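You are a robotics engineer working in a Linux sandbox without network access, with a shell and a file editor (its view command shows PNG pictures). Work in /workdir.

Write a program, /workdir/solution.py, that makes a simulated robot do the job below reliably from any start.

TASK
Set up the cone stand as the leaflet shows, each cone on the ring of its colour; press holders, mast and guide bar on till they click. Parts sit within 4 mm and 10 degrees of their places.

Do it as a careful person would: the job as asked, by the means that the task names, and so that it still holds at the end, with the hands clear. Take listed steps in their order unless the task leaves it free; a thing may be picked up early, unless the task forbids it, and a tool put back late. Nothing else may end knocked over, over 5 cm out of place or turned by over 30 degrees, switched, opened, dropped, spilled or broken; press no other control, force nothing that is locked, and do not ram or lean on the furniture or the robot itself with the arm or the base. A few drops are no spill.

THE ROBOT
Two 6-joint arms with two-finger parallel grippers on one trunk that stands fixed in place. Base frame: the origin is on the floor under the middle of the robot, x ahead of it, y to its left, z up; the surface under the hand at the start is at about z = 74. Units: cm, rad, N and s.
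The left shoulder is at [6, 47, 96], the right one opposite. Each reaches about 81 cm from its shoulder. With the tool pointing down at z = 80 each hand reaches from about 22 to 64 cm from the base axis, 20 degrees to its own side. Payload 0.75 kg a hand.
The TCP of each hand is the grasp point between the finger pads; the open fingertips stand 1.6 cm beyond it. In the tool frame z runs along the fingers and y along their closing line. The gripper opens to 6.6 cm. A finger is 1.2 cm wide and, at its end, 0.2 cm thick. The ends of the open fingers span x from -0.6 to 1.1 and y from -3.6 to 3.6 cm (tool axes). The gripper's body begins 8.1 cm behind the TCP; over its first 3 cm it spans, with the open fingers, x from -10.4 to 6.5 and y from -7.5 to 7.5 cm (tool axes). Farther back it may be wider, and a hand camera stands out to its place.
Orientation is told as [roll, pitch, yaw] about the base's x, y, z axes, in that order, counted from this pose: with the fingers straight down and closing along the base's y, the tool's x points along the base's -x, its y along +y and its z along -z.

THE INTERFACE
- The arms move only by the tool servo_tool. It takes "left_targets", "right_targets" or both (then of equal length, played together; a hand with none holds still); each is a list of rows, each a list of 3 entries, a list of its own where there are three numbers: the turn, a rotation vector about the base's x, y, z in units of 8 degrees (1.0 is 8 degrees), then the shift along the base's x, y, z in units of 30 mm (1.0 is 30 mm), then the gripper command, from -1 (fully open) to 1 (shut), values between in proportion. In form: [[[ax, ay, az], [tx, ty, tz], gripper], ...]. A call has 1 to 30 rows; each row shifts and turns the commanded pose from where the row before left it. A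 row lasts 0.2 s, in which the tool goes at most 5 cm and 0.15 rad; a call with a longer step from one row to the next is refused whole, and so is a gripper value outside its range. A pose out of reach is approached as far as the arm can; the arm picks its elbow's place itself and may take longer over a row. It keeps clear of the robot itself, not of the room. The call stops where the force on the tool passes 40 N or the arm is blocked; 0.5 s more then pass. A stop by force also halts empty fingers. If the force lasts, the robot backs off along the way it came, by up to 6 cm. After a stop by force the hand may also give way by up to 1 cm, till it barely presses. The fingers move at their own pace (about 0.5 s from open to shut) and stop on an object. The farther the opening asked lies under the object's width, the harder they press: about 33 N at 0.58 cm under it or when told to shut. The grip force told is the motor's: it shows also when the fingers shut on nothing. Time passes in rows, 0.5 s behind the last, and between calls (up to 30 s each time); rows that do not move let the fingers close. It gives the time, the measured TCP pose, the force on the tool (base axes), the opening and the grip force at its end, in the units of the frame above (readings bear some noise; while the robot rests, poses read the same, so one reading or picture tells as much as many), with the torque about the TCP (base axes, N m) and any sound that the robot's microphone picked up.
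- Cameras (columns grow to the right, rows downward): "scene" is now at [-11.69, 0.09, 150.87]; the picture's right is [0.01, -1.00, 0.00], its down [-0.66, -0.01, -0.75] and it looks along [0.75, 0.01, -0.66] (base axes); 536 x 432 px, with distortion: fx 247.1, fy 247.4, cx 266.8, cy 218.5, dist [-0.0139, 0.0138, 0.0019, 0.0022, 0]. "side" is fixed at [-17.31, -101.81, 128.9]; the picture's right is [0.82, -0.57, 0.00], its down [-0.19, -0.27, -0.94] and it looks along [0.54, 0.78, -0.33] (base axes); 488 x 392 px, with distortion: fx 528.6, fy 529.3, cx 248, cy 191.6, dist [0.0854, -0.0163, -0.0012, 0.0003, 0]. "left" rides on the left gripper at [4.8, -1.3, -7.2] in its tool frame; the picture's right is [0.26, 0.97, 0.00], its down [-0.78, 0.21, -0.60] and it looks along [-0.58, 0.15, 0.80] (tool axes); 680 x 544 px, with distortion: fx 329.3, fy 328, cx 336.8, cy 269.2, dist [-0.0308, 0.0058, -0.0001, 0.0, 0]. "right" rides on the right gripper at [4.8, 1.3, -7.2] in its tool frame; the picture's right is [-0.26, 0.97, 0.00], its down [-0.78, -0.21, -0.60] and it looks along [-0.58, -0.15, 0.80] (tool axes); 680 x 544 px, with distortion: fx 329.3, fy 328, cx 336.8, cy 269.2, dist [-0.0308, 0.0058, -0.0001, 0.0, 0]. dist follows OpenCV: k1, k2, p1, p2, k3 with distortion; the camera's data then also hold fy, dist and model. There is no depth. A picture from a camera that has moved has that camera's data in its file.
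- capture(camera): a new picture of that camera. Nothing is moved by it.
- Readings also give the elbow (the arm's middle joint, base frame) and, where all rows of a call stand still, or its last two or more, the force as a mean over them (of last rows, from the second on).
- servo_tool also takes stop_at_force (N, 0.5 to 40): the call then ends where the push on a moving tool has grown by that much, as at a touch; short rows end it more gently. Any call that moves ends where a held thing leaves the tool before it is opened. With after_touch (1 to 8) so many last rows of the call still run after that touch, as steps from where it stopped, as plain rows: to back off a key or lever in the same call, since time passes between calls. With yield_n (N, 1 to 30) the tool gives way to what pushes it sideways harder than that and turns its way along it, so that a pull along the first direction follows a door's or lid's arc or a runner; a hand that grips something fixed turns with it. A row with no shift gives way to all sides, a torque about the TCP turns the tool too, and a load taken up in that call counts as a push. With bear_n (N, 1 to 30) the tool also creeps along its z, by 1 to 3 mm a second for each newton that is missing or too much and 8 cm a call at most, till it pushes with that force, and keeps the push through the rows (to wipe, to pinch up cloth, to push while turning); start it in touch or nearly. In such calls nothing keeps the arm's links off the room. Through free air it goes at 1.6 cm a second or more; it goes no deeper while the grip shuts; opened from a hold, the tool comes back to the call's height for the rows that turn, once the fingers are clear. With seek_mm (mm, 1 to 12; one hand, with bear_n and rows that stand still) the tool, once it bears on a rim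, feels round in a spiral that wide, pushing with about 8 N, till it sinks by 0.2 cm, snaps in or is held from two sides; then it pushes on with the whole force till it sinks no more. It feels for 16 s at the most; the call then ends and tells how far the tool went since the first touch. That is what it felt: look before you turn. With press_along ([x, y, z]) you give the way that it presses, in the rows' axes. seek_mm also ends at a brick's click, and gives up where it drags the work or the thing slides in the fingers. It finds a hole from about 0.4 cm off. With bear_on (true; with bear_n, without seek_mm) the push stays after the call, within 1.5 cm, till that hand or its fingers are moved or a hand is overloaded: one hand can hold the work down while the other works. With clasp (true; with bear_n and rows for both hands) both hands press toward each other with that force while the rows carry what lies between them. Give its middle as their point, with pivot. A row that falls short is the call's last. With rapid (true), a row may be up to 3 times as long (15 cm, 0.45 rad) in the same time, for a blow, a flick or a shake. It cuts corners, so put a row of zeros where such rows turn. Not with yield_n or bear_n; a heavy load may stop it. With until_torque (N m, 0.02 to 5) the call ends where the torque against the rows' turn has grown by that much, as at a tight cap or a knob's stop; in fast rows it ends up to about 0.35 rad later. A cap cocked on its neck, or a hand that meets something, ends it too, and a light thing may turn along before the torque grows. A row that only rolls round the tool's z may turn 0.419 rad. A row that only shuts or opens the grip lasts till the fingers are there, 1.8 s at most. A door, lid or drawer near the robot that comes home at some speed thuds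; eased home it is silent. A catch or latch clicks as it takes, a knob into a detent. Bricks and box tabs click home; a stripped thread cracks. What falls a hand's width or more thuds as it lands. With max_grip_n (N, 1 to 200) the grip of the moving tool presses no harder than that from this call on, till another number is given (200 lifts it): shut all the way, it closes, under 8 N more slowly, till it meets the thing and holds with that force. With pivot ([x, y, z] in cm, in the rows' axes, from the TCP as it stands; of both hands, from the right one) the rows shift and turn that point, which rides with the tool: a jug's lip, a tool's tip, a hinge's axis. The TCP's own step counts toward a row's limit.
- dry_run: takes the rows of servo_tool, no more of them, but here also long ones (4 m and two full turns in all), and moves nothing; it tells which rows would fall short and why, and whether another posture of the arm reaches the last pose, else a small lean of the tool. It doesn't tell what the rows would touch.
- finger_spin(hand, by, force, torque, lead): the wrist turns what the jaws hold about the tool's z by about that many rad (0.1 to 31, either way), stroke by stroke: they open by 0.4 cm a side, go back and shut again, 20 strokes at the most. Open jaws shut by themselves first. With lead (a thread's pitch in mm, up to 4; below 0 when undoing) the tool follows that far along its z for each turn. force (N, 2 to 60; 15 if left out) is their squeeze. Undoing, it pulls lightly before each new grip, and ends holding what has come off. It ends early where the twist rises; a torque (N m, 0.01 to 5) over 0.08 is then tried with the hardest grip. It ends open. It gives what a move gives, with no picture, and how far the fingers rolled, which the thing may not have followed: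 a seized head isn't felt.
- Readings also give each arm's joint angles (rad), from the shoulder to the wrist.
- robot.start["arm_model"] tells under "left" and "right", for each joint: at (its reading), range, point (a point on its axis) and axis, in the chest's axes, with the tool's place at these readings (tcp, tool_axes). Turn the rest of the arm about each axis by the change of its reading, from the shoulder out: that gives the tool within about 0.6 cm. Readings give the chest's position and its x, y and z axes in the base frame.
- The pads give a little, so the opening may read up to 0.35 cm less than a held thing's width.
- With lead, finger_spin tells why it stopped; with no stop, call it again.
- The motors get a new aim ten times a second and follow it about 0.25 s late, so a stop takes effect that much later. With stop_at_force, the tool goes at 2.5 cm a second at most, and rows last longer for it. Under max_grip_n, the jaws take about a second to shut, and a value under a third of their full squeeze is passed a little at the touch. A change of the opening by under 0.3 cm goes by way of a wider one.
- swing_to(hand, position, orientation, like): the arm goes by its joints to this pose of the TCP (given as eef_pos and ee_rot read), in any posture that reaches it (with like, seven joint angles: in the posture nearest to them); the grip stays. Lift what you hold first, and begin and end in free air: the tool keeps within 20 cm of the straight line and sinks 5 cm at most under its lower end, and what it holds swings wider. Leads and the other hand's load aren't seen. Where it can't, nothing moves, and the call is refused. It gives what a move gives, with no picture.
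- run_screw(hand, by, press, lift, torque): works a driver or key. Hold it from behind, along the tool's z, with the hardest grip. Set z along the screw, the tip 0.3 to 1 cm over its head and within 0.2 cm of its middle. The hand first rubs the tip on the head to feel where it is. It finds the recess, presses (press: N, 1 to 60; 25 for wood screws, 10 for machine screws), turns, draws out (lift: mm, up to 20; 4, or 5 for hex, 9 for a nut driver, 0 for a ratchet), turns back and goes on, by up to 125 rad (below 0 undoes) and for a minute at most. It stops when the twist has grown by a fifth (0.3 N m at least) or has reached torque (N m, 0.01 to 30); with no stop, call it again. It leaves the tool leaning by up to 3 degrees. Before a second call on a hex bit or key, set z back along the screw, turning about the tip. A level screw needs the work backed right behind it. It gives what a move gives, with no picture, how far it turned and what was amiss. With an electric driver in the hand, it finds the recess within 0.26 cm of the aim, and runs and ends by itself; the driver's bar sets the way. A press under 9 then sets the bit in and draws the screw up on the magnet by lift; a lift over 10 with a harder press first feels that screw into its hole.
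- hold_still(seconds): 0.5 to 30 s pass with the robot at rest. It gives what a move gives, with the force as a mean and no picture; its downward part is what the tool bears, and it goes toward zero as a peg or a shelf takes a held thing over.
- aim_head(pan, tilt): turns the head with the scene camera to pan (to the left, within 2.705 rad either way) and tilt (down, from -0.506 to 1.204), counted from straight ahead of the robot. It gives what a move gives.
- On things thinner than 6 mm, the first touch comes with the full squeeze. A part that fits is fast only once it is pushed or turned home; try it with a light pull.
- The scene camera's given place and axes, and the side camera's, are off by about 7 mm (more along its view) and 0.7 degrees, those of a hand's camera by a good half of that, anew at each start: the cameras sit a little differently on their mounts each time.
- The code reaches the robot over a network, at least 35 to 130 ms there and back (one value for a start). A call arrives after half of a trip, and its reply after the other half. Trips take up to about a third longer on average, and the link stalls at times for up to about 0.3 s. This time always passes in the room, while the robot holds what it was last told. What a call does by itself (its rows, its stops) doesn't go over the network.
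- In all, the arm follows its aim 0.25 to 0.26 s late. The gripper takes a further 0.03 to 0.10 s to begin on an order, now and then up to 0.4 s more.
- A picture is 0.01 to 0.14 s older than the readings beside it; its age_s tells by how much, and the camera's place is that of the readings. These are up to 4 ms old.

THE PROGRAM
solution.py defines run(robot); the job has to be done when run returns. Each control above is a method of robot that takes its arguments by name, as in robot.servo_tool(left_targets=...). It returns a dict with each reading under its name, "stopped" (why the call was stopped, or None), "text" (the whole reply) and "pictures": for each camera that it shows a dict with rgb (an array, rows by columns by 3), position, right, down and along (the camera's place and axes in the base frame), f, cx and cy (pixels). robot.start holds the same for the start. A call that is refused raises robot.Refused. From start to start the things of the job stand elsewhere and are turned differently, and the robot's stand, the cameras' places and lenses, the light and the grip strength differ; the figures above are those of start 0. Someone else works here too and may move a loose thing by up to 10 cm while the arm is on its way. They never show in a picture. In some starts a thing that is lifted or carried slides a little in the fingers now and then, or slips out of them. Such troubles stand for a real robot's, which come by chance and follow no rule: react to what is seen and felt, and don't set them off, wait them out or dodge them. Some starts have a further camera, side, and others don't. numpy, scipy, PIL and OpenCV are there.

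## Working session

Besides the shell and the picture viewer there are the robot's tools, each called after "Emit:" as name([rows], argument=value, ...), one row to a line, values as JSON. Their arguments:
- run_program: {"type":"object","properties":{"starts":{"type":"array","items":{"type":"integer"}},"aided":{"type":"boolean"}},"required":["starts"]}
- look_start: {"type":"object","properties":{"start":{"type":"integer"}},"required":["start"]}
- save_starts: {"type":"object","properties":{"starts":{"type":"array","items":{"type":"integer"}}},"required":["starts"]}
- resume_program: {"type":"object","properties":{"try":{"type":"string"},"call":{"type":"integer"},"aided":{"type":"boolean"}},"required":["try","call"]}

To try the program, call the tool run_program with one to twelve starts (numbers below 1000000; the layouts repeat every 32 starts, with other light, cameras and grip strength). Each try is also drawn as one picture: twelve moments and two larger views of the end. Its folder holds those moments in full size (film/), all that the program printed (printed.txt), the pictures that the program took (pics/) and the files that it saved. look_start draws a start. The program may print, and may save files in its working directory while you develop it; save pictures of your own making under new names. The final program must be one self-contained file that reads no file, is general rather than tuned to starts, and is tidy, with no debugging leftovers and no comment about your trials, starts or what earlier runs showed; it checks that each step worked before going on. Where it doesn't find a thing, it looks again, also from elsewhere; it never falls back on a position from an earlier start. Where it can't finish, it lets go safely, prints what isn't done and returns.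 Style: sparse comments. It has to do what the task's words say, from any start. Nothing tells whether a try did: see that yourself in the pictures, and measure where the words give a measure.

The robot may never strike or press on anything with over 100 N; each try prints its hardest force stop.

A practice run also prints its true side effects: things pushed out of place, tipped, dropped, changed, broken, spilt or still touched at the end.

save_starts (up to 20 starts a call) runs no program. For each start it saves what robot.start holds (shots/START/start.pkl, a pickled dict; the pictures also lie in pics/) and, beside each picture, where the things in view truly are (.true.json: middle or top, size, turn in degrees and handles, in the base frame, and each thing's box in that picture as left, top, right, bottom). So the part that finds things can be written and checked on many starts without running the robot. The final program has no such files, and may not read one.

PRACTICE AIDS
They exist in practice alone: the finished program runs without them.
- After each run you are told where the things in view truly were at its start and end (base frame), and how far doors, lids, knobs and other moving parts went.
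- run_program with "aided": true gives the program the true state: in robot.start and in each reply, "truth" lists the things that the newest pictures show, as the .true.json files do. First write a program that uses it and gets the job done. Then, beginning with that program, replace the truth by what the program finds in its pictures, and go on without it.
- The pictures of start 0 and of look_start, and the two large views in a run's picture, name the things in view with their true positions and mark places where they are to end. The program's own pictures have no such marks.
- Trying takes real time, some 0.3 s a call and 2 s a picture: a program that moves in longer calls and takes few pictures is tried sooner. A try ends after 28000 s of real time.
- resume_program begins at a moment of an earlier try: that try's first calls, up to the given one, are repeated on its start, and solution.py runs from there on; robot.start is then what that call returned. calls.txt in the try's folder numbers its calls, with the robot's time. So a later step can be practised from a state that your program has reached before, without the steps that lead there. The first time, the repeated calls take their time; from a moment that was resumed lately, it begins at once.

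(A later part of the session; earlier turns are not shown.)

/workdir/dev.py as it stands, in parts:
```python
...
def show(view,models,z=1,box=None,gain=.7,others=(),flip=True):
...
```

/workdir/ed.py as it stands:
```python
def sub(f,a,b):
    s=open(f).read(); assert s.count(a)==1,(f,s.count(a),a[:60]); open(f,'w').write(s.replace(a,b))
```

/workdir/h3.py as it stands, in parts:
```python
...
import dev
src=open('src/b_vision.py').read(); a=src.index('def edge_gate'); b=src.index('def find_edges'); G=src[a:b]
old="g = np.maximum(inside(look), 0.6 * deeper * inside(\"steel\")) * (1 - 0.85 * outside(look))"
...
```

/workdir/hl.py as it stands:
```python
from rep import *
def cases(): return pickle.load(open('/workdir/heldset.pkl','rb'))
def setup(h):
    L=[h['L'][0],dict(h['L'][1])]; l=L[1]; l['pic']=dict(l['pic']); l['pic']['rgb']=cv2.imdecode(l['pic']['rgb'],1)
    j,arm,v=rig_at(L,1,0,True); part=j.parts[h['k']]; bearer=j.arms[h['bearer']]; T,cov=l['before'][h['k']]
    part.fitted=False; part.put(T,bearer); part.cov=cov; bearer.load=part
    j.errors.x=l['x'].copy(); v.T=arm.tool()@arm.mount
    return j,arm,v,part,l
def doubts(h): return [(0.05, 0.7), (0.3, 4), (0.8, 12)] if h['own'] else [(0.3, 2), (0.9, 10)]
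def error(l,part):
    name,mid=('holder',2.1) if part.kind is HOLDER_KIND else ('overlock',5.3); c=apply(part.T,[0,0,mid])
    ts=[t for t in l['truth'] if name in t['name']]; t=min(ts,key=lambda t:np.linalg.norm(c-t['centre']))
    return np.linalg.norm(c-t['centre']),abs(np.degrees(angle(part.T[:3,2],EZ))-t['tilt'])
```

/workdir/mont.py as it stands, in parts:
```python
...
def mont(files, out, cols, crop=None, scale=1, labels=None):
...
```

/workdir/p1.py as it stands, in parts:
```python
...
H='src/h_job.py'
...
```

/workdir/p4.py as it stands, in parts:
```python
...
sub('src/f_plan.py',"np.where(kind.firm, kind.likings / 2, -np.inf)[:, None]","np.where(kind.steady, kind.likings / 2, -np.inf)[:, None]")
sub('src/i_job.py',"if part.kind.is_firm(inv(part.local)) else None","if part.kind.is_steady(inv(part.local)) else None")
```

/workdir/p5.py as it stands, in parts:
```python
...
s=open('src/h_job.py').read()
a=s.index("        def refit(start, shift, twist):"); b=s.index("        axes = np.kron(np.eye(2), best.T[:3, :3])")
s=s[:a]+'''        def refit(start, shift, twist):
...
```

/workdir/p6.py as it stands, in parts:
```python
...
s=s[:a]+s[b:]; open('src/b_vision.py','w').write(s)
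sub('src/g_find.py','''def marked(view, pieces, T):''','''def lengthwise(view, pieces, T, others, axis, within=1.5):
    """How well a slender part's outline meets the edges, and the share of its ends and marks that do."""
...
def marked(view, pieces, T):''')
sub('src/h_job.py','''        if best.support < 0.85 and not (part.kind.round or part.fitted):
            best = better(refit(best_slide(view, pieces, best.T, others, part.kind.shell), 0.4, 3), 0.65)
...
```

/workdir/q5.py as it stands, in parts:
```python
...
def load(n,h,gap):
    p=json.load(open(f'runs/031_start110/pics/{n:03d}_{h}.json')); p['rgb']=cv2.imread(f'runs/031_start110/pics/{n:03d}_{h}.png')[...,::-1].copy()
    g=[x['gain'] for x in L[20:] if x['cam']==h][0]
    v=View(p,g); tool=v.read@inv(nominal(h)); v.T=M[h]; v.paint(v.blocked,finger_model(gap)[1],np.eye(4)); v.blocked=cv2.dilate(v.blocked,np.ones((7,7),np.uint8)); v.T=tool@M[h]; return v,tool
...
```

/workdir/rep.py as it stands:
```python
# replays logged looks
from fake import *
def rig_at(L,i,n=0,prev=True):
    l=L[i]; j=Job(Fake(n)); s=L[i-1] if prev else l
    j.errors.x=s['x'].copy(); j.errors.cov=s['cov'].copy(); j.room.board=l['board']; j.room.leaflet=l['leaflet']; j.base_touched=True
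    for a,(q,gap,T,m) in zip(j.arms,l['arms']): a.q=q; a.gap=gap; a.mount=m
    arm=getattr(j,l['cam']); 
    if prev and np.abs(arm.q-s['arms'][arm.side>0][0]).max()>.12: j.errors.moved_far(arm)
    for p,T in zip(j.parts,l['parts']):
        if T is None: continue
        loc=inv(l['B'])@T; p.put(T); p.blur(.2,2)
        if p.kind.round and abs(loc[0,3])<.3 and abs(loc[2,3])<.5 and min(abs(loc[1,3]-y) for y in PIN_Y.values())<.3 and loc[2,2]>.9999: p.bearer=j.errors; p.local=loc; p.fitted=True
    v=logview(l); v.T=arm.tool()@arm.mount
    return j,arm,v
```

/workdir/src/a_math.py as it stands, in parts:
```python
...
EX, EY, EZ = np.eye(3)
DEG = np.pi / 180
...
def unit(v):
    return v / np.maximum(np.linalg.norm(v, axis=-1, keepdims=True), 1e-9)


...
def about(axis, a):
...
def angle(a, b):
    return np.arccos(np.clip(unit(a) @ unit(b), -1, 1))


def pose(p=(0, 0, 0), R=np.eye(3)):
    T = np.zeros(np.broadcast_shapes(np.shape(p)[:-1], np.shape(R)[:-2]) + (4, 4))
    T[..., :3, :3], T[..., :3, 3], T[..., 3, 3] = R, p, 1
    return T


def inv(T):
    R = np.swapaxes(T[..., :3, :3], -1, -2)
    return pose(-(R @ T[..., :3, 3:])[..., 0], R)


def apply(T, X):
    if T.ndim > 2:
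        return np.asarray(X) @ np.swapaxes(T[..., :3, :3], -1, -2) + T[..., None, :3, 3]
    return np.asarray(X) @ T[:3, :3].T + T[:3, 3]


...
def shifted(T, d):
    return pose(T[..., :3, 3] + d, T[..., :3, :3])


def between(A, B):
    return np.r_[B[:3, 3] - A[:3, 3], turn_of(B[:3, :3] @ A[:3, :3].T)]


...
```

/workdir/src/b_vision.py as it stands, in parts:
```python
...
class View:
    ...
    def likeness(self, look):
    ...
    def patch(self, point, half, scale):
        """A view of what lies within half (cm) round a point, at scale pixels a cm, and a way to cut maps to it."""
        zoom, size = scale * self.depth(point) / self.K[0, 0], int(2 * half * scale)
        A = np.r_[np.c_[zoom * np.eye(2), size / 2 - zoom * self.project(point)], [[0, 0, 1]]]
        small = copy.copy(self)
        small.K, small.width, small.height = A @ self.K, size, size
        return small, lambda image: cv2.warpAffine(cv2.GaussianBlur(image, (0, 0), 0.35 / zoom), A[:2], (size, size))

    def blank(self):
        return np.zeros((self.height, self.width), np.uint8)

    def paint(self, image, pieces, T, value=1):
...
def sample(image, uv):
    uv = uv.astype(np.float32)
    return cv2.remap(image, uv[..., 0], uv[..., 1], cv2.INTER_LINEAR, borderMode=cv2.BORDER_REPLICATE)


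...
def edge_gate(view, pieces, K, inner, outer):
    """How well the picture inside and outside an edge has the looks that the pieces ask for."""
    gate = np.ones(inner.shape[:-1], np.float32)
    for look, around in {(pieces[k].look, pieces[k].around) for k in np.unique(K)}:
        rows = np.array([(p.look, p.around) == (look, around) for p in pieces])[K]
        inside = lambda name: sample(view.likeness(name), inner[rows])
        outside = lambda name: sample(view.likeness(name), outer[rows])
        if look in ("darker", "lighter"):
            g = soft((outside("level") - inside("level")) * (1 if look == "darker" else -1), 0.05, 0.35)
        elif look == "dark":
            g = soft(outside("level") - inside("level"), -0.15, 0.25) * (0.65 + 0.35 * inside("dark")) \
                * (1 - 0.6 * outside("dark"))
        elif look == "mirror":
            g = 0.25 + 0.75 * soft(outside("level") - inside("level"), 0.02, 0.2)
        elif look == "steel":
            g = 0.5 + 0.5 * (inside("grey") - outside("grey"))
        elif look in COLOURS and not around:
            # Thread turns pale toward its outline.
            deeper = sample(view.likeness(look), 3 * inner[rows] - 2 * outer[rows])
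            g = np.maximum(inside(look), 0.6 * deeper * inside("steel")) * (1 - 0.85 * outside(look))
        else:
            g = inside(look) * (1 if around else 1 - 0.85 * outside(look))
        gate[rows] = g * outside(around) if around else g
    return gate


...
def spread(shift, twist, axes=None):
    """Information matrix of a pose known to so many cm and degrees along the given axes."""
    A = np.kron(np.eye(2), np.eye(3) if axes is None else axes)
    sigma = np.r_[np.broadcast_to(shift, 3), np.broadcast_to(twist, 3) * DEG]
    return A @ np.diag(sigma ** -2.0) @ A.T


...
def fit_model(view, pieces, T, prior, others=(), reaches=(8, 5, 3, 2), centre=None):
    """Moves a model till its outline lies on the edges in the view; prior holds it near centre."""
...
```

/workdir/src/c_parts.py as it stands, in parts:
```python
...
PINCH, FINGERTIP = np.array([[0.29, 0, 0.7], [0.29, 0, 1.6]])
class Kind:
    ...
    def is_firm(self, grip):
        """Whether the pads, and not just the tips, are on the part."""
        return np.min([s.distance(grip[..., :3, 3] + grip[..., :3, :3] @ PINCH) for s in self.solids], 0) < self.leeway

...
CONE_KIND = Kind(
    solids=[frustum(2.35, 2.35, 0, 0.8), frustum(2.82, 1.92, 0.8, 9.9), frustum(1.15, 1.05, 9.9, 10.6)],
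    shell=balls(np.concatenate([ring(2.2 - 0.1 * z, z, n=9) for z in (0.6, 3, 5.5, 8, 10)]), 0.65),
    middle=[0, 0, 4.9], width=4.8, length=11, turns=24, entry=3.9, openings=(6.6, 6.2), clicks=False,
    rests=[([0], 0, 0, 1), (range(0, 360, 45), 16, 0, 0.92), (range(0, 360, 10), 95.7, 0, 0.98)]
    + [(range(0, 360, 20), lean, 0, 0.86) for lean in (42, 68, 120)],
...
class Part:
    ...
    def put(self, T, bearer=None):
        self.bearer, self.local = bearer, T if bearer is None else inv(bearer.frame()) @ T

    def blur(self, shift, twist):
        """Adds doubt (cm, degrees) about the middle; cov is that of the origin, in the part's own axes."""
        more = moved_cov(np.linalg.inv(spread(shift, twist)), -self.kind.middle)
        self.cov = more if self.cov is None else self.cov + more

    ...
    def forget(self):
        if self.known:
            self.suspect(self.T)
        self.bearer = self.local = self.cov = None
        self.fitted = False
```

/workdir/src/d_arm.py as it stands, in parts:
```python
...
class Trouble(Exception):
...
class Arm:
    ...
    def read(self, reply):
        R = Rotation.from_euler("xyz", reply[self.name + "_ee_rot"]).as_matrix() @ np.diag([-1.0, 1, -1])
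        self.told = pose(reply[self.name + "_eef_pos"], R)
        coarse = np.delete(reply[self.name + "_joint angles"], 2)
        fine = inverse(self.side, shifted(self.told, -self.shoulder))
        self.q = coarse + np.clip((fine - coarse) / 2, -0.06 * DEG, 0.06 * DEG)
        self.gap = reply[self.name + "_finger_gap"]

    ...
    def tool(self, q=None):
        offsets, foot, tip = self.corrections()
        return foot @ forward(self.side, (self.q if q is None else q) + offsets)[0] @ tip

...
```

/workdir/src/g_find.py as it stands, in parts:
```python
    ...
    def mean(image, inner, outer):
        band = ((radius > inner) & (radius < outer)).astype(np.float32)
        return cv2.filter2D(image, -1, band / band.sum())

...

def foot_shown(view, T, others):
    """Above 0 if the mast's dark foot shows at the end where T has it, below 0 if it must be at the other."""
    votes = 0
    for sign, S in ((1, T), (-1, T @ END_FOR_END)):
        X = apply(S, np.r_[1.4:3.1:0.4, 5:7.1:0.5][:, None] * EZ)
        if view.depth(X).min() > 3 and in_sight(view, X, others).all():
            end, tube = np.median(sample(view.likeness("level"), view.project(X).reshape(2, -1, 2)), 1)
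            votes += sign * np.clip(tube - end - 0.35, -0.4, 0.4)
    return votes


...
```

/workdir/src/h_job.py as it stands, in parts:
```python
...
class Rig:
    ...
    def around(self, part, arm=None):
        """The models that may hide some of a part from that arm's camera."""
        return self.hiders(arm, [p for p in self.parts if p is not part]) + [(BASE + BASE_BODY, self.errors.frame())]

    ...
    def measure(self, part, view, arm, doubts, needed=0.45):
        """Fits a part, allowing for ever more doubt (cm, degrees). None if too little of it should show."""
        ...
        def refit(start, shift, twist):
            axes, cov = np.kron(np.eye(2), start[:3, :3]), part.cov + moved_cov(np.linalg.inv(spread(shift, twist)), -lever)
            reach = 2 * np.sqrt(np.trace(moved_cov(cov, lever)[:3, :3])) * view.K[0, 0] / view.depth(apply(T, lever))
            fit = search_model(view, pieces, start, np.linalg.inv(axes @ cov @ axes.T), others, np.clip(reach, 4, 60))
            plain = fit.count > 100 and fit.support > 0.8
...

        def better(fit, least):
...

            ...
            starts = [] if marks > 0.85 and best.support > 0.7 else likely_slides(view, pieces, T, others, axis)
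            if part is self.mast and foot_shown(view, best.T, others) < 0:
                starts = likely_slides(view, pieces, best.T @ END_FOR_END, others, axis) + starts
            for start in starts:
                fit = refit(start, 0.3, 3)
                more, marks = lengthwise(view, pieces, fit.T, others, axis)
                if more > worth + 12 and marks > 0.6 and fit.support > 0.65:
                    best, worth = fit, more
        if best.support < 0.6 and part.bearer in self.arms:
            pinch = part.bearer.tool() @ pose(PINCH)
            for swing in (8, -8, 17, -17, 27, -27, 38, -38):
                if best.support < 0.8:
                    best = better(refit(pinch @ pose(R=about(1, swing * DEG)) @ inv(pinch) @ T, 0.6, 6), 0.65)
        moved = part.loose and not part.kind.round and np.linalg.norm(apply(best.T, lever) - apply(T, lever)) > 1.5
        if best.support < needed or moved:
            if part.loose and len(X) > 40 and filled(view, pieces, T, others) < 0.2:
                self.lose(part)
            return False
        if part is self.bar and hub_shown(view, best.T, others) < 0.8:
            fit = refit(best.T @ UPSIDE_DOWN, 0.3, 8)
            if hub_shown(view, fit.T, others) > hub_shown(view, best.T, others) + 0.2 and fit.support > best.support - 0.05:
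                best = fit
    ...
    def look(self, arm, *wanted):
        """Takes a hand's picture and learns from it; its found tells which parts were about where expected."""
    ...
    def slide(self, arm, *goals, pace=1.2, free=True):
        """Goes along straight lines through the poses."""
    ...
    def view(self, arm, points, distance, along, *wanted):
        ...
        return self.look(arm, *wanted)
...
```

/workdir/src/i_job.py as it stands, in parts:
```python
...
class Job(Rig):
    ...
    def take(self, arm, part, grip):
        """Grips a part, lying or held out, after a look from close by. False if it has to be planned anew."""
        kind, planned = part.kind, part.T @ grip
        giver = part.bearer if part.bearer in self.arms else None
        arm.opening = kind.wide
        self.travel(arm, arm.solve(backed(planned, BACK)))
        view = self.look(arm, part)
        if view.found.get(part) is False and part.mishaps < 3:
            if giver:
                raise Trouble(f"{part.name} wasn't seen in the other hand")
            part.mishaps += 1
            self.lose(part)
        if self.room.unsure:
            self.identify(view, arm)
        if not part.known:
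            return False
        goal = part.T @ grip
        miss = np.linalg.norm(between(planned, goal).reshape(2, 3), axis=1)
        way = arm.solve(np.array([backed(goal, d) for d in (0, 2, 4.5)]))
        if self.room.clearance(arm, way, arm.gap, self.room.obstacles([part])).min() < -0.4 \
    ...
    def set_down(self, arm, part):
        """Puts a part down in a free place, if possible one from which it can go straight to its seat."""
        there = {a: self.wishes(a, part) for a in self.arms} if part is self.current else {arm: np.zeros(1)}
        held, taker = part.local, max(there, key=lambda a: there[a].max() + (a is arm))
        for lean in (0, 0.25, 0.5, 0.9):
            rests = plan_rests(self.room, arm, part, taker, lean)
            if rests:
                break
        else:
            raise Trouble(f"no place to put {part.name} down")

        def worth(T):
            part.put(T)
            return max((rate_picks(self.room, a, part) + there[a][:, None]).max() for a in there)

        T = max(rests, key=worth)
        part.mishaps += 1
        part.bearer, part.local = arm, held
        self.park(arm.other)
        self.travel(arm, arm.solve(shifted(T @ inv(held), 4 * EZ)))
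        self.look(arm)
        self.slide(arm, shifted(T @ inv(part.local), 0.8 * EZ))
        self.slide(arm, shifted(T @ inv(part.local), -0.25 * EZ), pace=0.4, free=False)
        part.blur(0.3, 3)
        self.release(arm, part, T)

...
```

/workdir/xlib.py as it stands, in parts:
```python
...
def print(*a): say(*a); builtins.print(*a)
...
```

```bash
cd /workdir && python3 - <<'EOF'
from ed import sub
sub('src/b_vision.py','''            deeper = sample(view.likeness(look), 3 * inner[rows] - 2 * outer[rows])
            g = np.maximum(inside(look), 0.6 * deeper * inside("steel")) * (1 - 0.85 * outside(look))
''','''            inward, rim = unit(inner[rows] - outer[rows]), max(9, 0.25 * inner[rows, 0].std(0).min())
            deeper = np.maximum(*(sample(view.likeness(look), inner[rows] + depth * inward) for depth in (9, rim)))
            g = np.maximum(inside(look), deeper * (0.35 + 0.25 * inside("steel"))) * (1 - 0.85 * outside(look))
''')
sub('src/g_find.py','''def foot_shown(view, T, others):''','''def coverage(view, part):
    """Gives a measure (square cm) of how well a pose near the part's covers what has its look."""
    small, cut = view.patch(part.middle, 1.3 * part.kind.length, 7)
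    evidence = cut((view.likeness(part.look) * 1.7 - 0.7) * (view.blocked == 0)) / 7 ** 2
    return lambda T: np.sum(evidence * small.paint(small.blank(), part.pieces[:1], T))


def swung(T, pinch, swing):
    """A held part's pose after it has turned between the pads."""
    return pinch @ pose(R=about(1, swing * DEG)) @ inv(pinch) @ T


def likely_holds(part, pinch, cover):
    """The few poses to which a round part is most likely to have slid and swung between the pads."""
    across, chosen = unit(np.cross(part.T[:3, 2], pinch[:3, 1])), []
    height = apply(inv(part.T), pinch[:3, 3])[2]
    holds = [swung(shifted(part.T, (height - z) * part.T[:3, 2] + aside * across), pinch, swing)
             for z in np.arange(0.5, part.kind.length, 0.75) for aside in (-0.9, 0, 0.9) for swing in range(-56, 57, 8)]
    for T in sorted(holds, key=cover, reverse=True):
        if len(chosen) < 3 and all(np.linalg.norm(between(T, other) * [1, 1, 1, 6, 6, 6]) > 1.7 for other in chosen):
            chosen.append(T)
    return chosen


def foot_shown(view, T, others):''')
sub('src/h_job.py','''        if best.support < 0.6 and part.bearer in self.arms:
            pinch = part.bearer.tool() @ pose(PINCH)
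            for swing in (8, -8, 17, -17, 27, -27, 38, -38):
                if best.support < 0.8:
                    best = better(refit(pinch @ pose(R=about(1, swing * DEG)) @ inv(pinch) @ T, 0.6, 6), 0.65)
''','''        pinch = part.bearer.tool() @ pose(PINCH) if part.bearer in self.arms else None
        if pinch is not None and part.kind is CONE_KIND:
            cover = coverage(view, part)
            for start in likely_holds(part, pinch, cover):
                if best.support < 0.6 or cover(start) > cover(best.T):
                    fit = refit(start, 0.5, 5)
                    if fit.support > needed and fit.support + cover(fit.T) / 30 > best.support + cover(best.T) / 30 + 0.08:
                        best = fit
        elif pinch is not None and best.support < 0.6:
            for swing in (8, -8, 17, -17, 27, -27, 38, -38):
                if best.support < 0.8:
                    best = better(refit(swung(T, pinch, swing), 0.6, 6), 0.65)
''')
EOF
cat > h4.py <<'EOF'
# perturbs the believed pose of held cones and checks that measure recovers; usage: stride offset
from hl import *
from collections import Counter
C=[h for h in cases() if h['k']>3][int(sys.argv[2])::int(sys.argv[1])]; g=np.random.default_rng(int(sys.argv[2])); N=Counter(); R=[]; t0=time.time(); bad=[]
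for h in C:
    j,arm,v,part,l=setup(h); c0=part.cov.copy(); T00=part.T
    t=time.time(); r=j.measure(part,v,arm,doubts(h)); t=time.time()-t; T0=part.T; f=fit_model(v,part.pieces,part.T,spread(.001,.01),j.around(part,arm),(2,))
    R.append((h['own'],h['ok'],bool(r),f.support,*error(l,part),t))
    if not r or np.linalg.norm(T0[:3,3]-T00[:3,3])>.8: print('plain',h['run'],h['i'],r,round(f.support,2),np.round(error(l,part),1),np.linalg.norm(T0[:3,3]-T00[:3,3]).round(1))
    if not r: continue
    pinch=part.bearer.tool()@pose(PINCH); z=apply(inv(T0),pinch[:3,3])[2]
    for trial in range(2):
        z2=g.uniform(2.5,9.3); sw=g.normal()*18*trial; across=unit(np.cross(T0[:3,2],pinch[:3,1]))
        T=swung(shifted(T0,(z-z2)*T0[:3,2]+across*g.normal()*.4),pinch,sw); part.put(T,part.bearer); part.cov=c0.copy()
        r=j.measure(part,v,arm,doubts(h)); e=np.linalg.norm(part.T[:3,3]-T0[:3,3]); a=np.degrees(angle(part.T[:3,2],T0[:3,2]))
        k='none' if r is None else 'unseen' if not r else 'ok' if e<.5 and a<3 else 'near' if e<1 and a<5 else 'WRONG'; N[h['own'],k]+=1
        if k not in('ok','near'): print('  ',h['run'],h['i'],h['own'],k,f'slide {z-z2:.1f} swing {sw:.0f} -> {e:.1f} {a:.0f}'); bad.append((h['run'],h['i'],T))
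R=np.array(R,float)
for name,m in (('own ok',(R[:,0]==1)&(R[:,1]==1)),('own bad',(R[:,0]==1)&(R[:,1]==0)),('other',R[:,0]==0)):
    r=R[m]; print(name,len(r),'found',int(r[:,2].sum()),'support',np.percentile(r[:,3],[5,25,50]),'err',r[:,4].mean().round(3),'tilt',r[:,5].mean().round(2),r[:,5].max().round(1),'t',r[:,6].mean().round(2))
print(sorted(N.items()),round(time.time()-t0)); pickle.dump(bad,open(f'bad{sys.argv[2]}.pkl','wb'))
EOF
(OMP_NUM_THREADS=1 python3 h4.py 4 0 > v/o0.txt 2>&1 & OMP_NUM_THREADS=1 python3 h4.py 4 1 > v/o1.txt 2>&1; wait); tail -30 v/o0.txt v/o1.txt 2>/dev/null || (tail -30 v/o0.txt; tail -30 v/o1.txt)
```

```text
   024_start1 48 True unseen slide -0.6 swing -11 -> 1.8 11
plain 025_start10 45 True 0.53 [0.9 5.7] 1.1
   025_start13 51 True unseen slide -1.7 swing -0 -> 1.8 0
   025_start13 51 True unseen slide -2.9 swing 6 -> 2.9 6
plain 027_start44 47 True 0.91 [0.8 0.2] 0.9
   027_start59 51 True unseen slide -1.4 swing -0 -> 1.5 0
   027_start59 51 True unseen slide -1.2 swing -9 -> 1.9 9
   028_start88 41 True WRONG slide -3.1 swing 0 -> 3.0 0
   028_start88 41 True none slide -3.8 swing -9 -> 3.8 9
   030_start2 51 True unseen slide 2.1 swing 2 -> 2.1 2
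own ok 37 found 37 support [0.69 0.73 0.81] err 0.499 tilt 0.34 0.9 t 0.73
own bad 9 found 9 support [0.49 0.57 0.64] err 0.538 tilt 1.19 5.7 t 1.22
other 11 found 11 support [0.77 0.83 0.87] err 0.634 tilt 0.27 1.0 t 0.33
[((False, 'ok'), 22), ((True, 'WRONG'), 1), ((True, 'near'), 2), ((True, 'none'), 1), ((True, 'ok'), 82), ((True, 'unseen'), 6)] 163
plain 024_start8 51 False 0.35 [0.3 0.3] 0.0
   025_start31 47 True unseen slide 2.7 swing 0 -> 2.7 0
   025_start31 47 True unseen slide 2.1 swing 19 -> 2.1 19
   027_start50 49 True unseen slide -1.2 swing 5 -> 1.2 5
plain 028_start81 30 True 0.88 [0.7 1.3] 1.0
   030_start2 52 True WRONG slide 2.0 swing -0 -> 2.5 0
   030_start2 52 True WRONG slide -1.6 swing -32 -> 2.5 1
own ok 29 found 29 support [0.64 0.73 0.81] err 0.506 tilt 0.41 1.3 t 0.68
own bad 18 found 17 support [0.47 0.59 0.69] err 0.497 tilt 0.52 1.6 t 1.26
other 9 found 9 support [0.72 0.78 0.83] err 0.541 tilt 0.32 0.8 t 0.35
[((False, 'ok'), 18), ((True, 'WRONG'), 2), ((True, 'ok'), 87), ((True, 'unseen'), 3)] 170
```

```bash
cd /workdir && cat > h5.py <<'EOF'
from hl import *
bad=sum((pickle.load(open(f'bad{k}.pkl','rb')) for k in sys.argv[1].split(',')),[]); H={(h['run'],h['i'],h['k']>3):h for h in cases()}; ims=[];lab=[]; seen=set()
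for run,i,T in bad:
    if (run,i) in seen: continue
    seen.add((run,i)); h=H[run,i,True]
    j,arm,v,part,l=setup(h); c0=part.cov.copy(); o=j.around(part,arm); j.measure(part,v,arm,doubts(h)); T0=part.T
    part.put(T,part.bearer); part.cov=c0; cover=coverage(v,part); pinch=part.bearer.tool()@pose(PINCH); S=likely_holds(part,pinch,cover)
    print(run,i,'true cover',round(cover(T0),1),[(round(cover(s),1),np.linalg.norm(s[:3,3]-T0[:3,3]).round(1),round(np.degrees(angle(s[:3,2],T0[:3,2])))) for s in S],'support',round(fit_model(v,part.pieces,T0,spread(.001,.01),o,(2,)).support,2))
    ims.append(show(v,[(part.pieces,T0),(part.pieces,S[0])],.7,others=o)); lab.append(run[-8:]+':'+str(i))
mont(ims[:12],'v/a.png',4,labels=lab)
EOF
python3 h5.py 0,1 2>&1 | tail -12 | sed 's/np.float..//g'
```

```text
024_start1 48 true cover 19.2 [((21.4), (0.7), 3), ((21.0), (1.2), 13), ((20.2), (2.0), 19)] support 0.47
025_start13 51 true cover -10.8 [((-1.8), (4.5), 40), ((-2.5), (3.1), 0), ((-2.6), (4.8), 56)] support 0.95
027_start59 51 true cover -6.2 [((3.9), (4.3), 8), ((3.8), (4.8), 40), ((3.2), (5.8), 56)] support 0.87
028_start88 41 true cover -7.4 [((2.9), (5.9), 16), ((2.1), (5.3), 48), ((2.0), (4.5), 0)] support 0.73
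030_start2 51 true cover 40.5 [((46.2), (0.7), 10), ((45.8), (3.1), 14), ((45.1), (2.8), 2)] support 0.72
025_start31 47 true cover -32.5 [((5.2), (6.0), 0), ((4.9), (6.7), 48), ((4.8), (5.9), 32)] support 0.53
027_start50 49 true cover 27.9 [((28.7), (0.1), 5), ((27.7), (0.5), 21), ((26.9), (1.6), 3)] support 0.5
030_start2 52 true cover 36.9 [((40.6), (2.8), 0), ((40.1), (3.1), 16), ((40.0), (0.8), 0)] support 0.64
```

View /workdir/v/a.png

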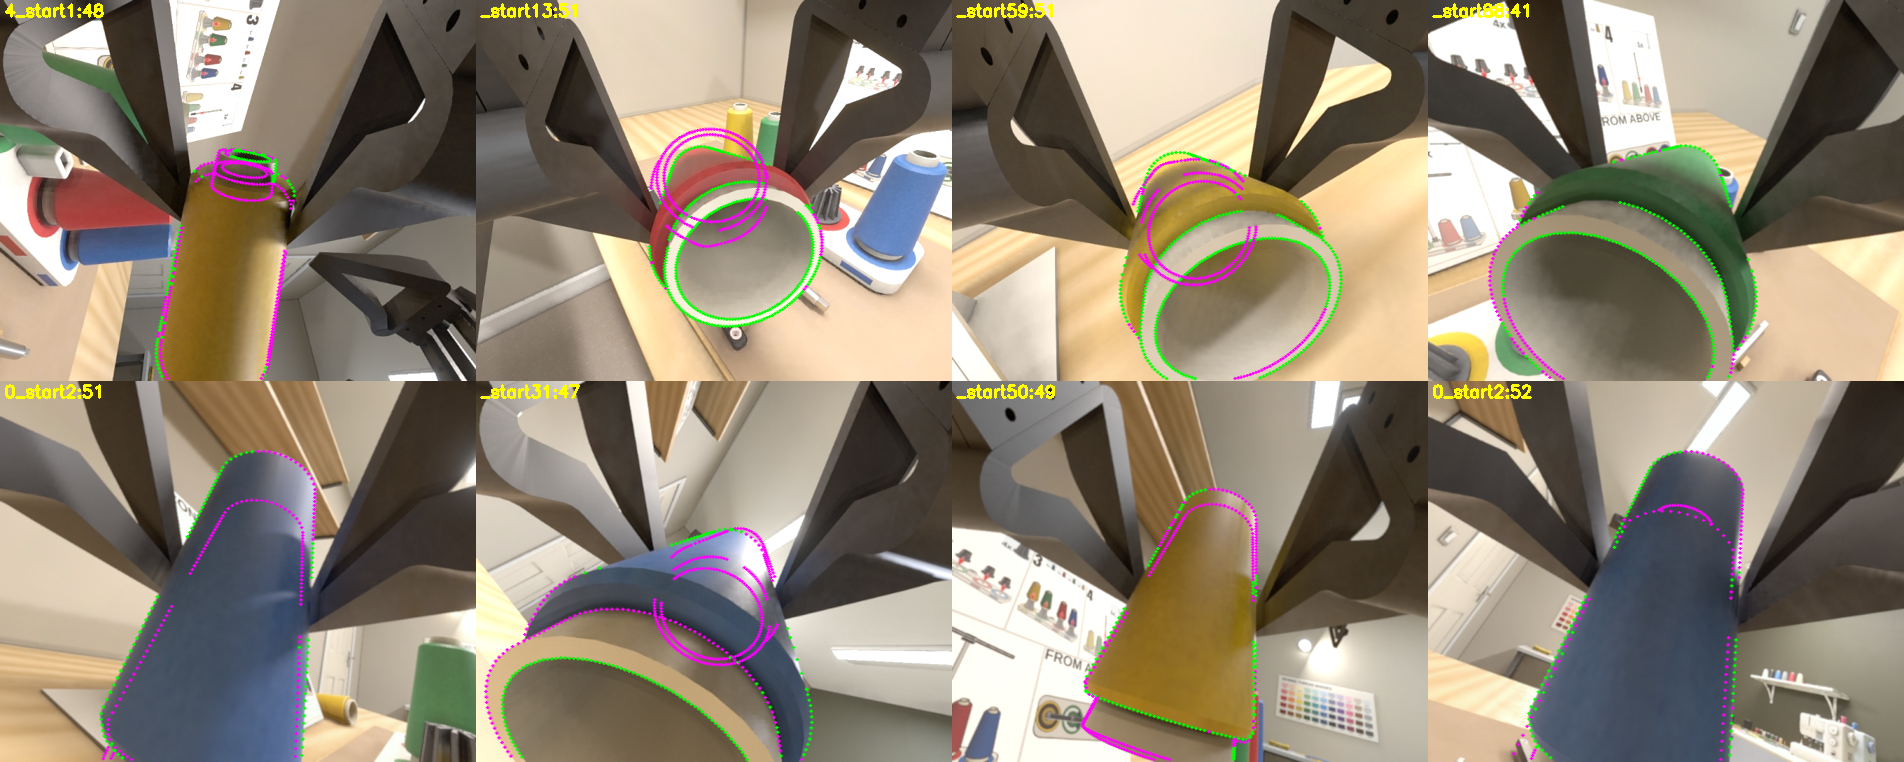

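```bash
cd /workdir && python3 - <<'EOF'
from ed import sub
sub('src/g_find.py','''def coverage(view, part):
    """Gives a measure (square cm) of how well a pose near the part's covers what has its look."""
    small, cut = view.patch(part.middle, 1.3 * part.kind.length, 7)
    evidence = cut((view.likeness(part.look) * 1.7 - 0.7) * (view.blocked == 0)) / 7 ** 2
    return lambda T: np.sum(evidence * small.paint(small.blank(), part.pieces[:1], T))
''','''def coverage(view, cone):
    """Gives a measure (square cm) of how well a pose near the cone's covers what has its colour."""
    small, cut = view.patch(cone.middle, 14, 7)
    evidence = cut((view.likeness(cone.look) * 1.35 - 0.35) * (view.blocked == 0)) / 7 ** 2
    thread, foot = cone.pieces[:2]

    def cover(T):
        shape = small.paint(small.blank(), [thread], T)
        return np.sum(evidence * small.paint(shape, [foot] * int(apply(inv(T), view.eye)[2] < 0), T, 0))

    return cover
''')
sub('src/g_find.py','''def likely_holds(part, pinch, cover):
    """The few poses to which a round part is most likely to have slid and swung between the pads."""
    across, chosen = unit(np.cross(part.T[:3, 2], pinch[:3, 1])), []
    height = apply(inv(part.T), pinch[:3, 3])[2]
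    holds = [swung(shifted(part.T, (height - z) * part.T[:3, 2] + aside * across), pinch, swing)
             for z in np.arange(0.5, part.kind.length, 0.75) for aside in (-0.9, 0, 0.9) for swing in range(-56, 57, 8)]
    for T in sorted(holds, key=cover, reverse=True):
        if len(chosen) < 3 and all(np.linalg.norm(between(T, other) * [1, 1, 1, 6, 6, 6]) > 1.7 for other in chosen):
            chosen.append(T)
    return chosen
''','''def likely_holds(T, pinch, cover):
    """The few poses to which a cone is most likely to have slid and swung between the pads."""
    across, height, chosen = unit(np.cross(T[:3, 2], pinch[:3, 1])), apply(inv(T), pinch[:3, 3])[2], []
    holds = [swung(shifted(T, (height - z) * T[:3, 2] + aside * across), pinch, swing)
             for z in np.arange(0.5, 11.1, 0.75) for aside in (-0.9, 0, 0.9) for swing in range(-56, 57, 8)]
    for hold in sorted(holds, key=cover, reverse=True)[:60]:
        if len(chosen) < 4 and all(np.linalg.norm(between(hold, other) * [1, 1, 1, 6, 6, 6]) > 1.7 for other in chosen):
            chosen.append(hold)
    return chosen
''')
sub('src/h_job.py','likely_holds(part, pinch, cover)','likely_holds(T, pinch, cover)')
sub('h5.py','likely_holds(part,pinch,cover)','likely_holds(T,pinch,cover)')
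EOF
(OMP_NUM_THREADS=1 python3 h4.py 4 0 > v/o0.txt 2>&1 & OMP_NUM_THREADS=1 python3 h4.py 4 1 > v/o1.txt 2>&1; wait); (tail -30 v/o0.txt; tail -30 v/o1.txt)
```

```text
   024_start1 48 True unseen slide -0.6 swing -11 -> 1.8 11
   025_start10 45 True WRONG slide 1.9 swing 0 -> 1.0 1
   025_start10 45 True WRONG slide -0.1 swing 26 -> 1.0 1
plain 027_start44 47 True 0.91 [0.8 0.2] 0.9
   028_start88 41 True none slide -3.8 swing -9 -> 3.8 9
   030_start3 74 True unseen slide -3.0 swing -68 -> 7.6 68
own ok 37 found 37 support [0.69 0.73 0.81] err 0.499 tilt 0.34 0.9 t 0.47
own bad 9 found 9 support [0.47 0.57 0.64] err 0.469 tilt 0.85 2.7 t 1.2
other 11 found 11 support [0.77 0.83 0.87] err 0.634 tilt 0.27 1.0 t 0.26
[((False, 'near'), 1), ((False, 'ok'), 21), ((True, 'WRONG'), 2), ((True, 'near'), 2), ((True, 'none'), 1), ((True, 'ok'), 85), ((True, 'unseen'), 2)] 139
plain 024_start8 51 False 0.35 [0.3 0.3] 0.0
   027_start50 49 True unseen slide -1.2 swing 5 -> 1.2 5
plain 028_start81 30 True 0.88 [0.7 1.3] 1.0
   030_start2 52 True WRONG slide -1.6 swing -32 -> 1.8 1
own ok 29 found 29 support [0.64 0.73 0.81] err 0.506 tilt 0.41 1.3 t 0.51
own bad 18 found 17 support [0.47 0.6  0.69] err 0.497 tilt 0.52 1.6 t 1.07
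other 9 found 9 support [0.72 0.78 0.83] err 0.541 tilt 0.32 0.8 t 0.29
[((False, 'ok'), 18), ((True, 'WRONG'), 1), ((True, 'near'), 1), ((True, 'ok'), 89), ((True, 'unseen'), 1)] 152
```

```bash
cd /workdir && cat > h6.py <<'EOF'
exec(open('q5.py').read().split("local=inv(g)")[0])
j,arm,_=rig_at(L,44,0,False); part=j.cones[0]; ims=[]
for p in j.parts: p.forget()
for n,cam,nr in ((215,'right',215),(218,'right',218),(221,'right',221),(239,'right',239),(220,'left',218),(227,'left',224),(233,'left',231)):
    vr,t=load(nr,'right',4.0); v,tl=load(n,cam,4.0 if cam=='right' else 6.6)
    j.right.tool=j.right.frame=lambda q=None:t; j.around=lambda *a:[]
    part.bearer,part.local,part.cov=j.right,inv(g),None; part.blur(.4,4)
    t1=time.time(); r=j.measure(part,v,getattr(j,cam),[(0.05, 0.7), (0.3, 4), (0.8, 12)] if cam=='right' else [(.3,2),(.9,10)]); gg=inv(part.local)
    print(n,cam,r,'pinch',apply(gg,PINCH),'slant',np.degrees(angle(gg[:3,2],-EZ)).round(),'firm',part.kind.is_firm(gg),round(time.time()-t1,1)); ims.append(show(v,[(part.pieces,part.T)],.7))
mont(ims,'v/a.png',4)
EOF
python3 h6.py 2>&1 | tail -12
```

```text
first 0.8490566037735849 [ 56.18 -14.99  75.29]
grip pinch [-0.26  0.01  4.76] z [ 0.4   0.82 -0.41] x [-0.2  -0.36 -0.91]
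215 right True pinch [-0.38 -0.68  9.6 ] slant 65.0 firm True 1.0
218 right True pinch [-0.67 -1.25  9.75] slant 72.0 firm True 1.2
221 right True pinch [-0.65 -1.2   9.75] slant 71.0 firm True 1.1
239 right True pinch [-0.67 -1.26  9.76] slant 73.0 firm True 1.5
220 left True pinch [-0.32 -0.45 10.12] slant 69.0 firm True 0.7
227 left True pinch [-0.45  0.63 11.75] slant 63.0 firm False 0.8
233 left True pinch [-0.02 -0.6  10.62] slant 67.0 firm True 0.6
```

View /workdir/v/a.png

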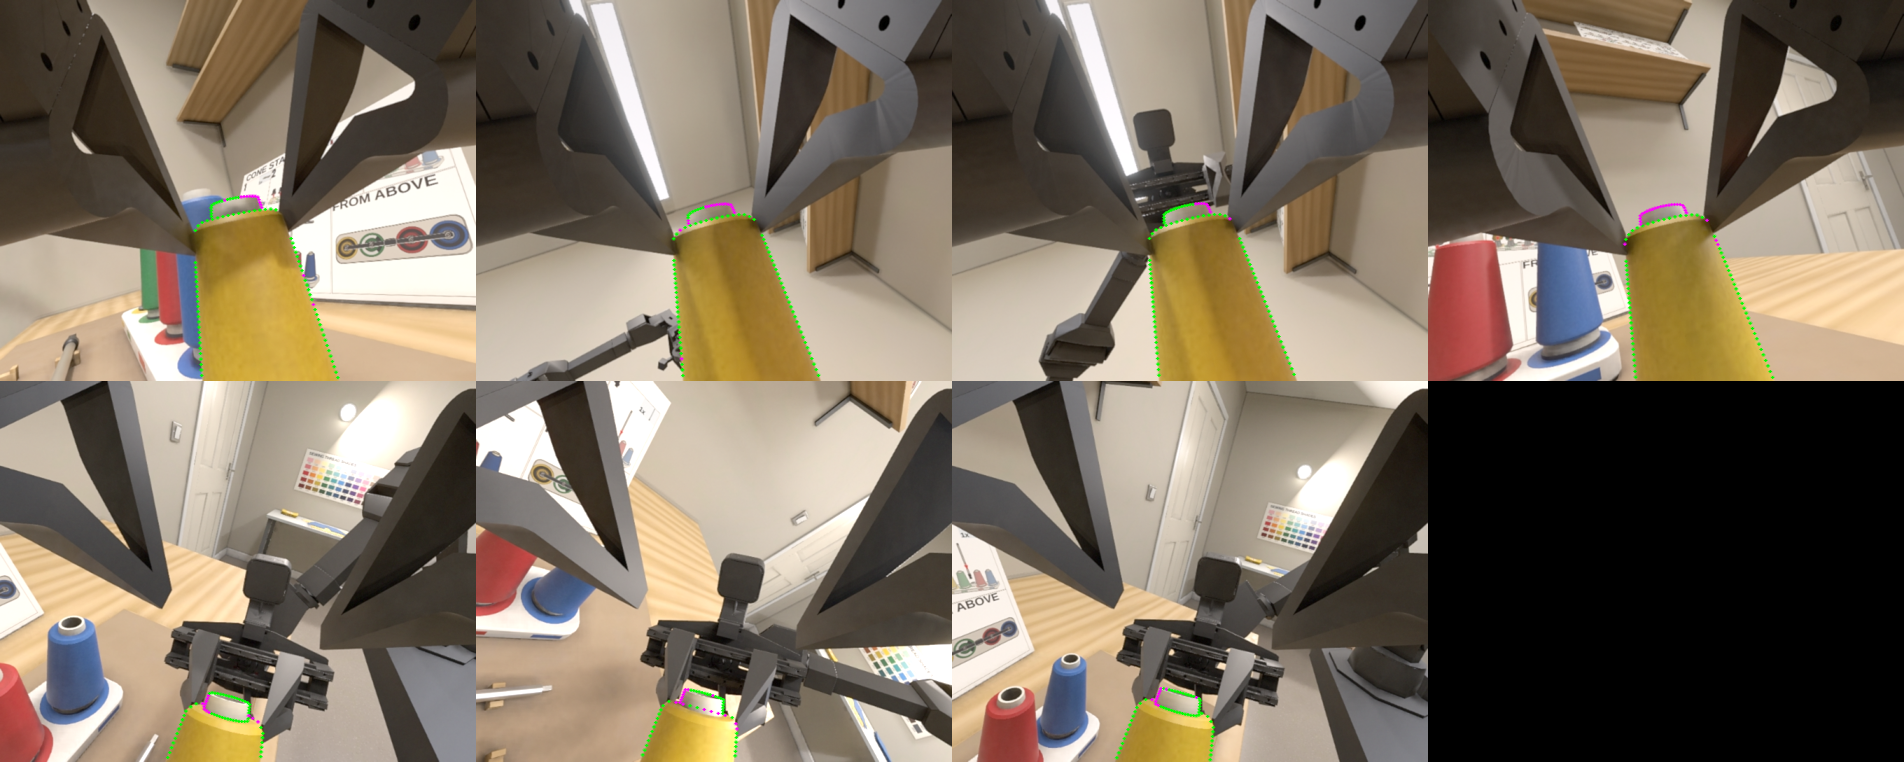

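```bash
cd /workdir && python3 - <<'EOF'
from ed import sub
sub('src/i_job.py','''        if view.found.get(part) is False and part.mishaps < 3:
            if giver:
                raise Trouble(f"{part.name} wasn't seen in the other hand")
            part.mishaps += 1
''','''        if view.found.get(part) is False and giver:
            raise Trouble(f"{part.name} wasn't seen in the other hand")
        if view.found.get(part) is False and part.mishaps < 3:
            part.mishaps += 1
''')
sub('src/i_job.py','''        self.slide(arm, shifted(T @ inv(part.local), 0.8 * EZ))
        self.slide(arm, shifted(T @ inv(part.local), -0.25 * EZ), pace=0.4, free=False)
        part.blur(0.3, 3)
''','''        for goal in shifted(T @ inv(part.local), np.array([2.8, 1.7, 0.7, -0.25])[:, None] * EZ):
            self.slide(arm, goal, pace=0.5, free=False)
            if arm.tool()[2, 3] > goal[2, 3] + 0.7:
                break
        part.blur(0.3, 3)
''')
EOF
cat src/e_space.py | sed -n 1,118p; grep -n "def plan_rests" -A32 src/f_plan.py
```

```text
# ---------------------------------------------------------------- free space

FAR = 3.0
TABLE = [Solid(both(300), both(300), (0, TABLE_Z))]
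TRUNK = [Solid((-80, 18.5), both(70), (60, 83.5))] + [frustum(11, 8, 83, 97, y, 6) for y in both(47)]
WALL = [Solid(both(200), (69, 200), both(200))]
UNKNOWN = ([Solid(both(300), both(300), (0, BOARD_Z + 11))], pose())


def distances(bodies, P, reach):
    """Distance from each point to the nearest body (solids, pose), where that is under reach."""
    flat, reach = P.reshape(-1, 3), np.broadcast_to(reach, P.shape[:-1]).ravel()
    out = reach.astype(float)
    low, high = flat.min(0) - reach.max(), flat.max(0) + reach.max()
    for solids, T in bodies:
        middles, halves = apply(T, [s.middle for s in solids]), np.array([s.half for s in solids]) @ np.abs(T[:3, :3]).T
        least, most = (middles - halves).min(0) - 0.5, (middles + halves).max(0) + 0.5
        if (least > high).any() or (most < low).any():
            continue
        near = np.flatnonzero(flat[:, 2] - reach < most[2])
        near = near[(np.maximum(least - flat[near], flat[near] - most).max(1) < reach[near])]
        if len(near):
            local = apply(inv(T), flat[near])
            out[near] = np.minimum(out[near], np.min([s.distance(local) for s in solids], 0))
    return out.reshape(P.shape[:-1])


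def apart(A, radii, B, others):
    """Least gap between each set of balls in A (sets, balls, 3) and the balls B."""
    flat = A.reshape(-1, 3)
    squares = (flat ** 2).sum(1)[:, None] - 2 * flat @ B.T + (B ** 2).sum(1)
    return ((np.sqrt(np.maximum(squares, 0)) - others).min(1).reshape(A.shape[:-1]) - radii).min(-1)


def stretch(a, b, step):
    return np.linspace(a, b, int(np.abs(b - a).max() / step) + 2)


class Room:
    """What stands where, and ways through it."""

    def __init__(self, errors, parts):
        self.errors, self.parts = errors, parts
        self.board = self.leaflet = None
        self.unsure = True
        self.random = np.random.default_rng(0)

    def obstacles(self, without=()):
        """What stands on the table and the board."""
        if self.board is None:
            return [([Solid((55, 150), both(60), (0, 101))], pose())]
        fixed = [(RESTS, self.board), (LEAFLET_SOLIDS, self.leaflet), (BASE_SOLIDS, self.errors.frame())]
        return fixed + [(p.kind.solids, p.T) for p in self.parts if p.known and p not in without]

    def bodies(self, without=(), wary=False):
        """Everything solid; if wary, also the space in which a missing part may be."""
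        furniture = [] if self.board is None else [([BOARD_SOLID], self.board), (WALL, self.board)]
        return [(TABLE, pose()), (TRUNK, pose())] + furniture + self.obstacles(without) + [UNKNOWN] * bool(wary and self.unsure)

    def ground(self, P):
        """Height of the table, the board or the base under points."""
        over = lambda T, solid: (np.abs(apply(inv(T), P)[..., :2]) < solid.half[:2]).all(-1)
        return np.select([over(self.errors.frame(), BASE_SOLIDS[0]), over(self.board, BOARD_SOLID)], [BASE_Z, BOARD_Z], TABLE_Z)

    def clearance(self, arm, q, gap, bodies, grip=None, shell=None, other=None):
        """Room (cm, FAR at most) round the arm at each row of q; other is the other arm's balls."""
        P, radii = arm.balls(q, gap, grip, shell)
        room = (distances(bodies, P, radii + FAR) - radii).min(1)
        return room if other is None else np.minimum(room, apart(P, radii, *other))

    def standing(self, arm, q=None):
        P, radii = arm.balls((arm.q if q is None else q)[None], arm.gap)
        return P[0], radii

    def route(self, arm, goal, margin):
        """Joint waypoints to goal that keep the margin, except where the two ends have less."""
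        load, other, ends = arm.load, self.standing(arm.other), np.array([arm.q, goal])
        grip, shell = (inv(load.local), load.kind.shell) if load else (None, None)
        bodies = self.bodies([load], self.clearance(arm, ends, arm.span, [UNKNOWN], grip, shell).min() > 0)
        room = lambda q: self.clearance(arm, q, arm.span, bodies, grip, shell, other)
        marks = lambda q: arm.balls(q, arm.gap, grip, shell)[0][:, ::6]
        end_room, end_marks = room(ends), marks(ends)

        def free(q):
            away = np.linalg.norm(marks(q)[:, None] - end_marks, axis=-1).min(-1)
            return room(q) >= np.minimum((end_room - 0.3 + 0.2 * away).min(1), margin)

        exits = arm.solve(np.concatenate([shifted(backed(arm.tool(ends), d * back), d * np.array(way)) for d in (4, 9, 15)
                                          for back, way in ((1, (0, 0, 0)), (0, EZ), (0.7, 0.7 * EZ), (0, (-0.8, 0, 0.6)))]))
        nodes, blocked, open_ways = ends, [], set()
        for width in (0, 0.15, 0.3, 0.5, 0.8):
            if width:
                share = self.random.uniform(-0.1, 1.1, (160, 1)).clip(0, 1)
                q = ends[0] + share * (ends[1] - ends[0]) + width * self.random.normal(size=(160, 6)) * [0.6, 1, 1, 1, 1, 1]
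                q = np.r_[exits, q] if len(nodes) == 2 else q
                q = q[(arm.ease(q) > 0) & (q[:, 2] > LOWEST[2] + 0.1 * margin)]
                nodes = np.r_[nodes, q[free(q)][:55]] if len(q) else nodes
            spots = np.c_[marks(nodes).reshape(len(nodes), -1) / 3, 6 * nodes]
            cost = np.linalg.norm(spots[:, None] - spots, axis=-1) + 3
            for _ in range(60):
                for a, b in blocked:
                    cost[a, b] = cost[b, a] = np.inf
                before = dijkstra(cost, indices=1, return_predecessors=True)[1]
                if before[0] < 0:
                    break
                chain = [0]
                while chain[-1] != 1:
                    chain.append(before[chain[-1]])
                for a, b in zip(chain, chain[1:]):
                    if (a, b) not in open_ways and not free(stretch(nodes[a], nodes[b], 0.025)).all():
                        blocked.append((a, b))
                        break
                    open_ways.add((a, b))
                else:
                    return nodes[chain]
        return None
114:def plan_rests(room, arm, part, taker, lean):
115-    """Poses, best first, in which the held part can be put down in a free place, within the taker's reach."""
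116-    kind, count = part.kind, 6000
117-    rests = np.array([R for R, _ in kind.rests if abs(R[2, 2]) > 0.99 or abs(R[2, 2]) < 0.3])
118-    upright = rests[:, 2, 2] > 0.99
119-    spin = room.random.integers(2, size=count) * np.pi if kind is BAR_KIND else room.random.uniform(0, 2 * np.pi, count)
120-    odds = np.where(upright, 1 / max(upright.sum(), 1), 0.5 / len(rests))
121-    R = rests[room.random.choice(len(rests), count, p=odds / odds.sum())] @ about(2, spin)
122-    R = Rotation.from_rotvec(lean * unit(room.random.normal(size=(count, 3)))).as_matrix() @ R
123-    T = pose(apply(room.board, room.random.uniform([-14, -42, 0], [14, 42, 0], (count, 3))) - R @ kind.middle, R)
124-    P = apply(T, np.concatenate([piece.points[::2] for piece in part.pieces]))
125-    T[:, 2, 3] += room.ground(P[:, 0]) - P[..., 2].min(1)
126-    T = T[arm.ease(arm.solve(T @ inv(part.local))) > 0.1][:700]
127-    if not len(T):
128-        return []
129-    P = apply(T, kind.shell[:, :3])
130-    level = np.ptp([room.ground(P + d) for d in ring(1.5, n=4)], axis=(0, 2)) == 0
131-    free = distances(room.obstacles([part]), P, 5).min(1)
132-    scores = rate_stops(room, arm, T @ inv(part.local), kind.narrow, room.bodies([part]), 4, 4.5)
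133-    far = np.maximum(np.linalg.norm(P.mean(1) - taker.shoulder, axis=1) - 58, 0)
134-    scores = np.where(level & (free > 2.8), scores + free / 3 + 2 * T[:, 2, 2] - far / 4, -np.inf)
135-    return [T[i] for i, in best_first(scores, 14)]
136-
137-
138-def shove_targets(room, arms, part):
139-    """For each way along and across a part, the best free shift to where it can be gripped: (score, way, length)."""
140-    axis, moved = part.T[:3, 1 if part.kind is BAR_KIND else 2], copy.copy(part)
141-    shell, ghost = apply(part.T, part.kind.shell[:, :3]), copy.copy(room)
142-    ghost.parts = [moved if p is part else p for p in room.parts]
143-    for way in about(2, np.arctan2(axis[1], axis[0]) + np.arange(4) * np.pi / 2)[:, :, 0]:
144-        options = []
145-        for length in (2, 3, 5, 8, 12, 16):
146-            gaps = distances(room.obstacles([part]), shell + np.arange(0, length + 0.1, 0.5)[:, None, None] * way, 1).min(1)
```

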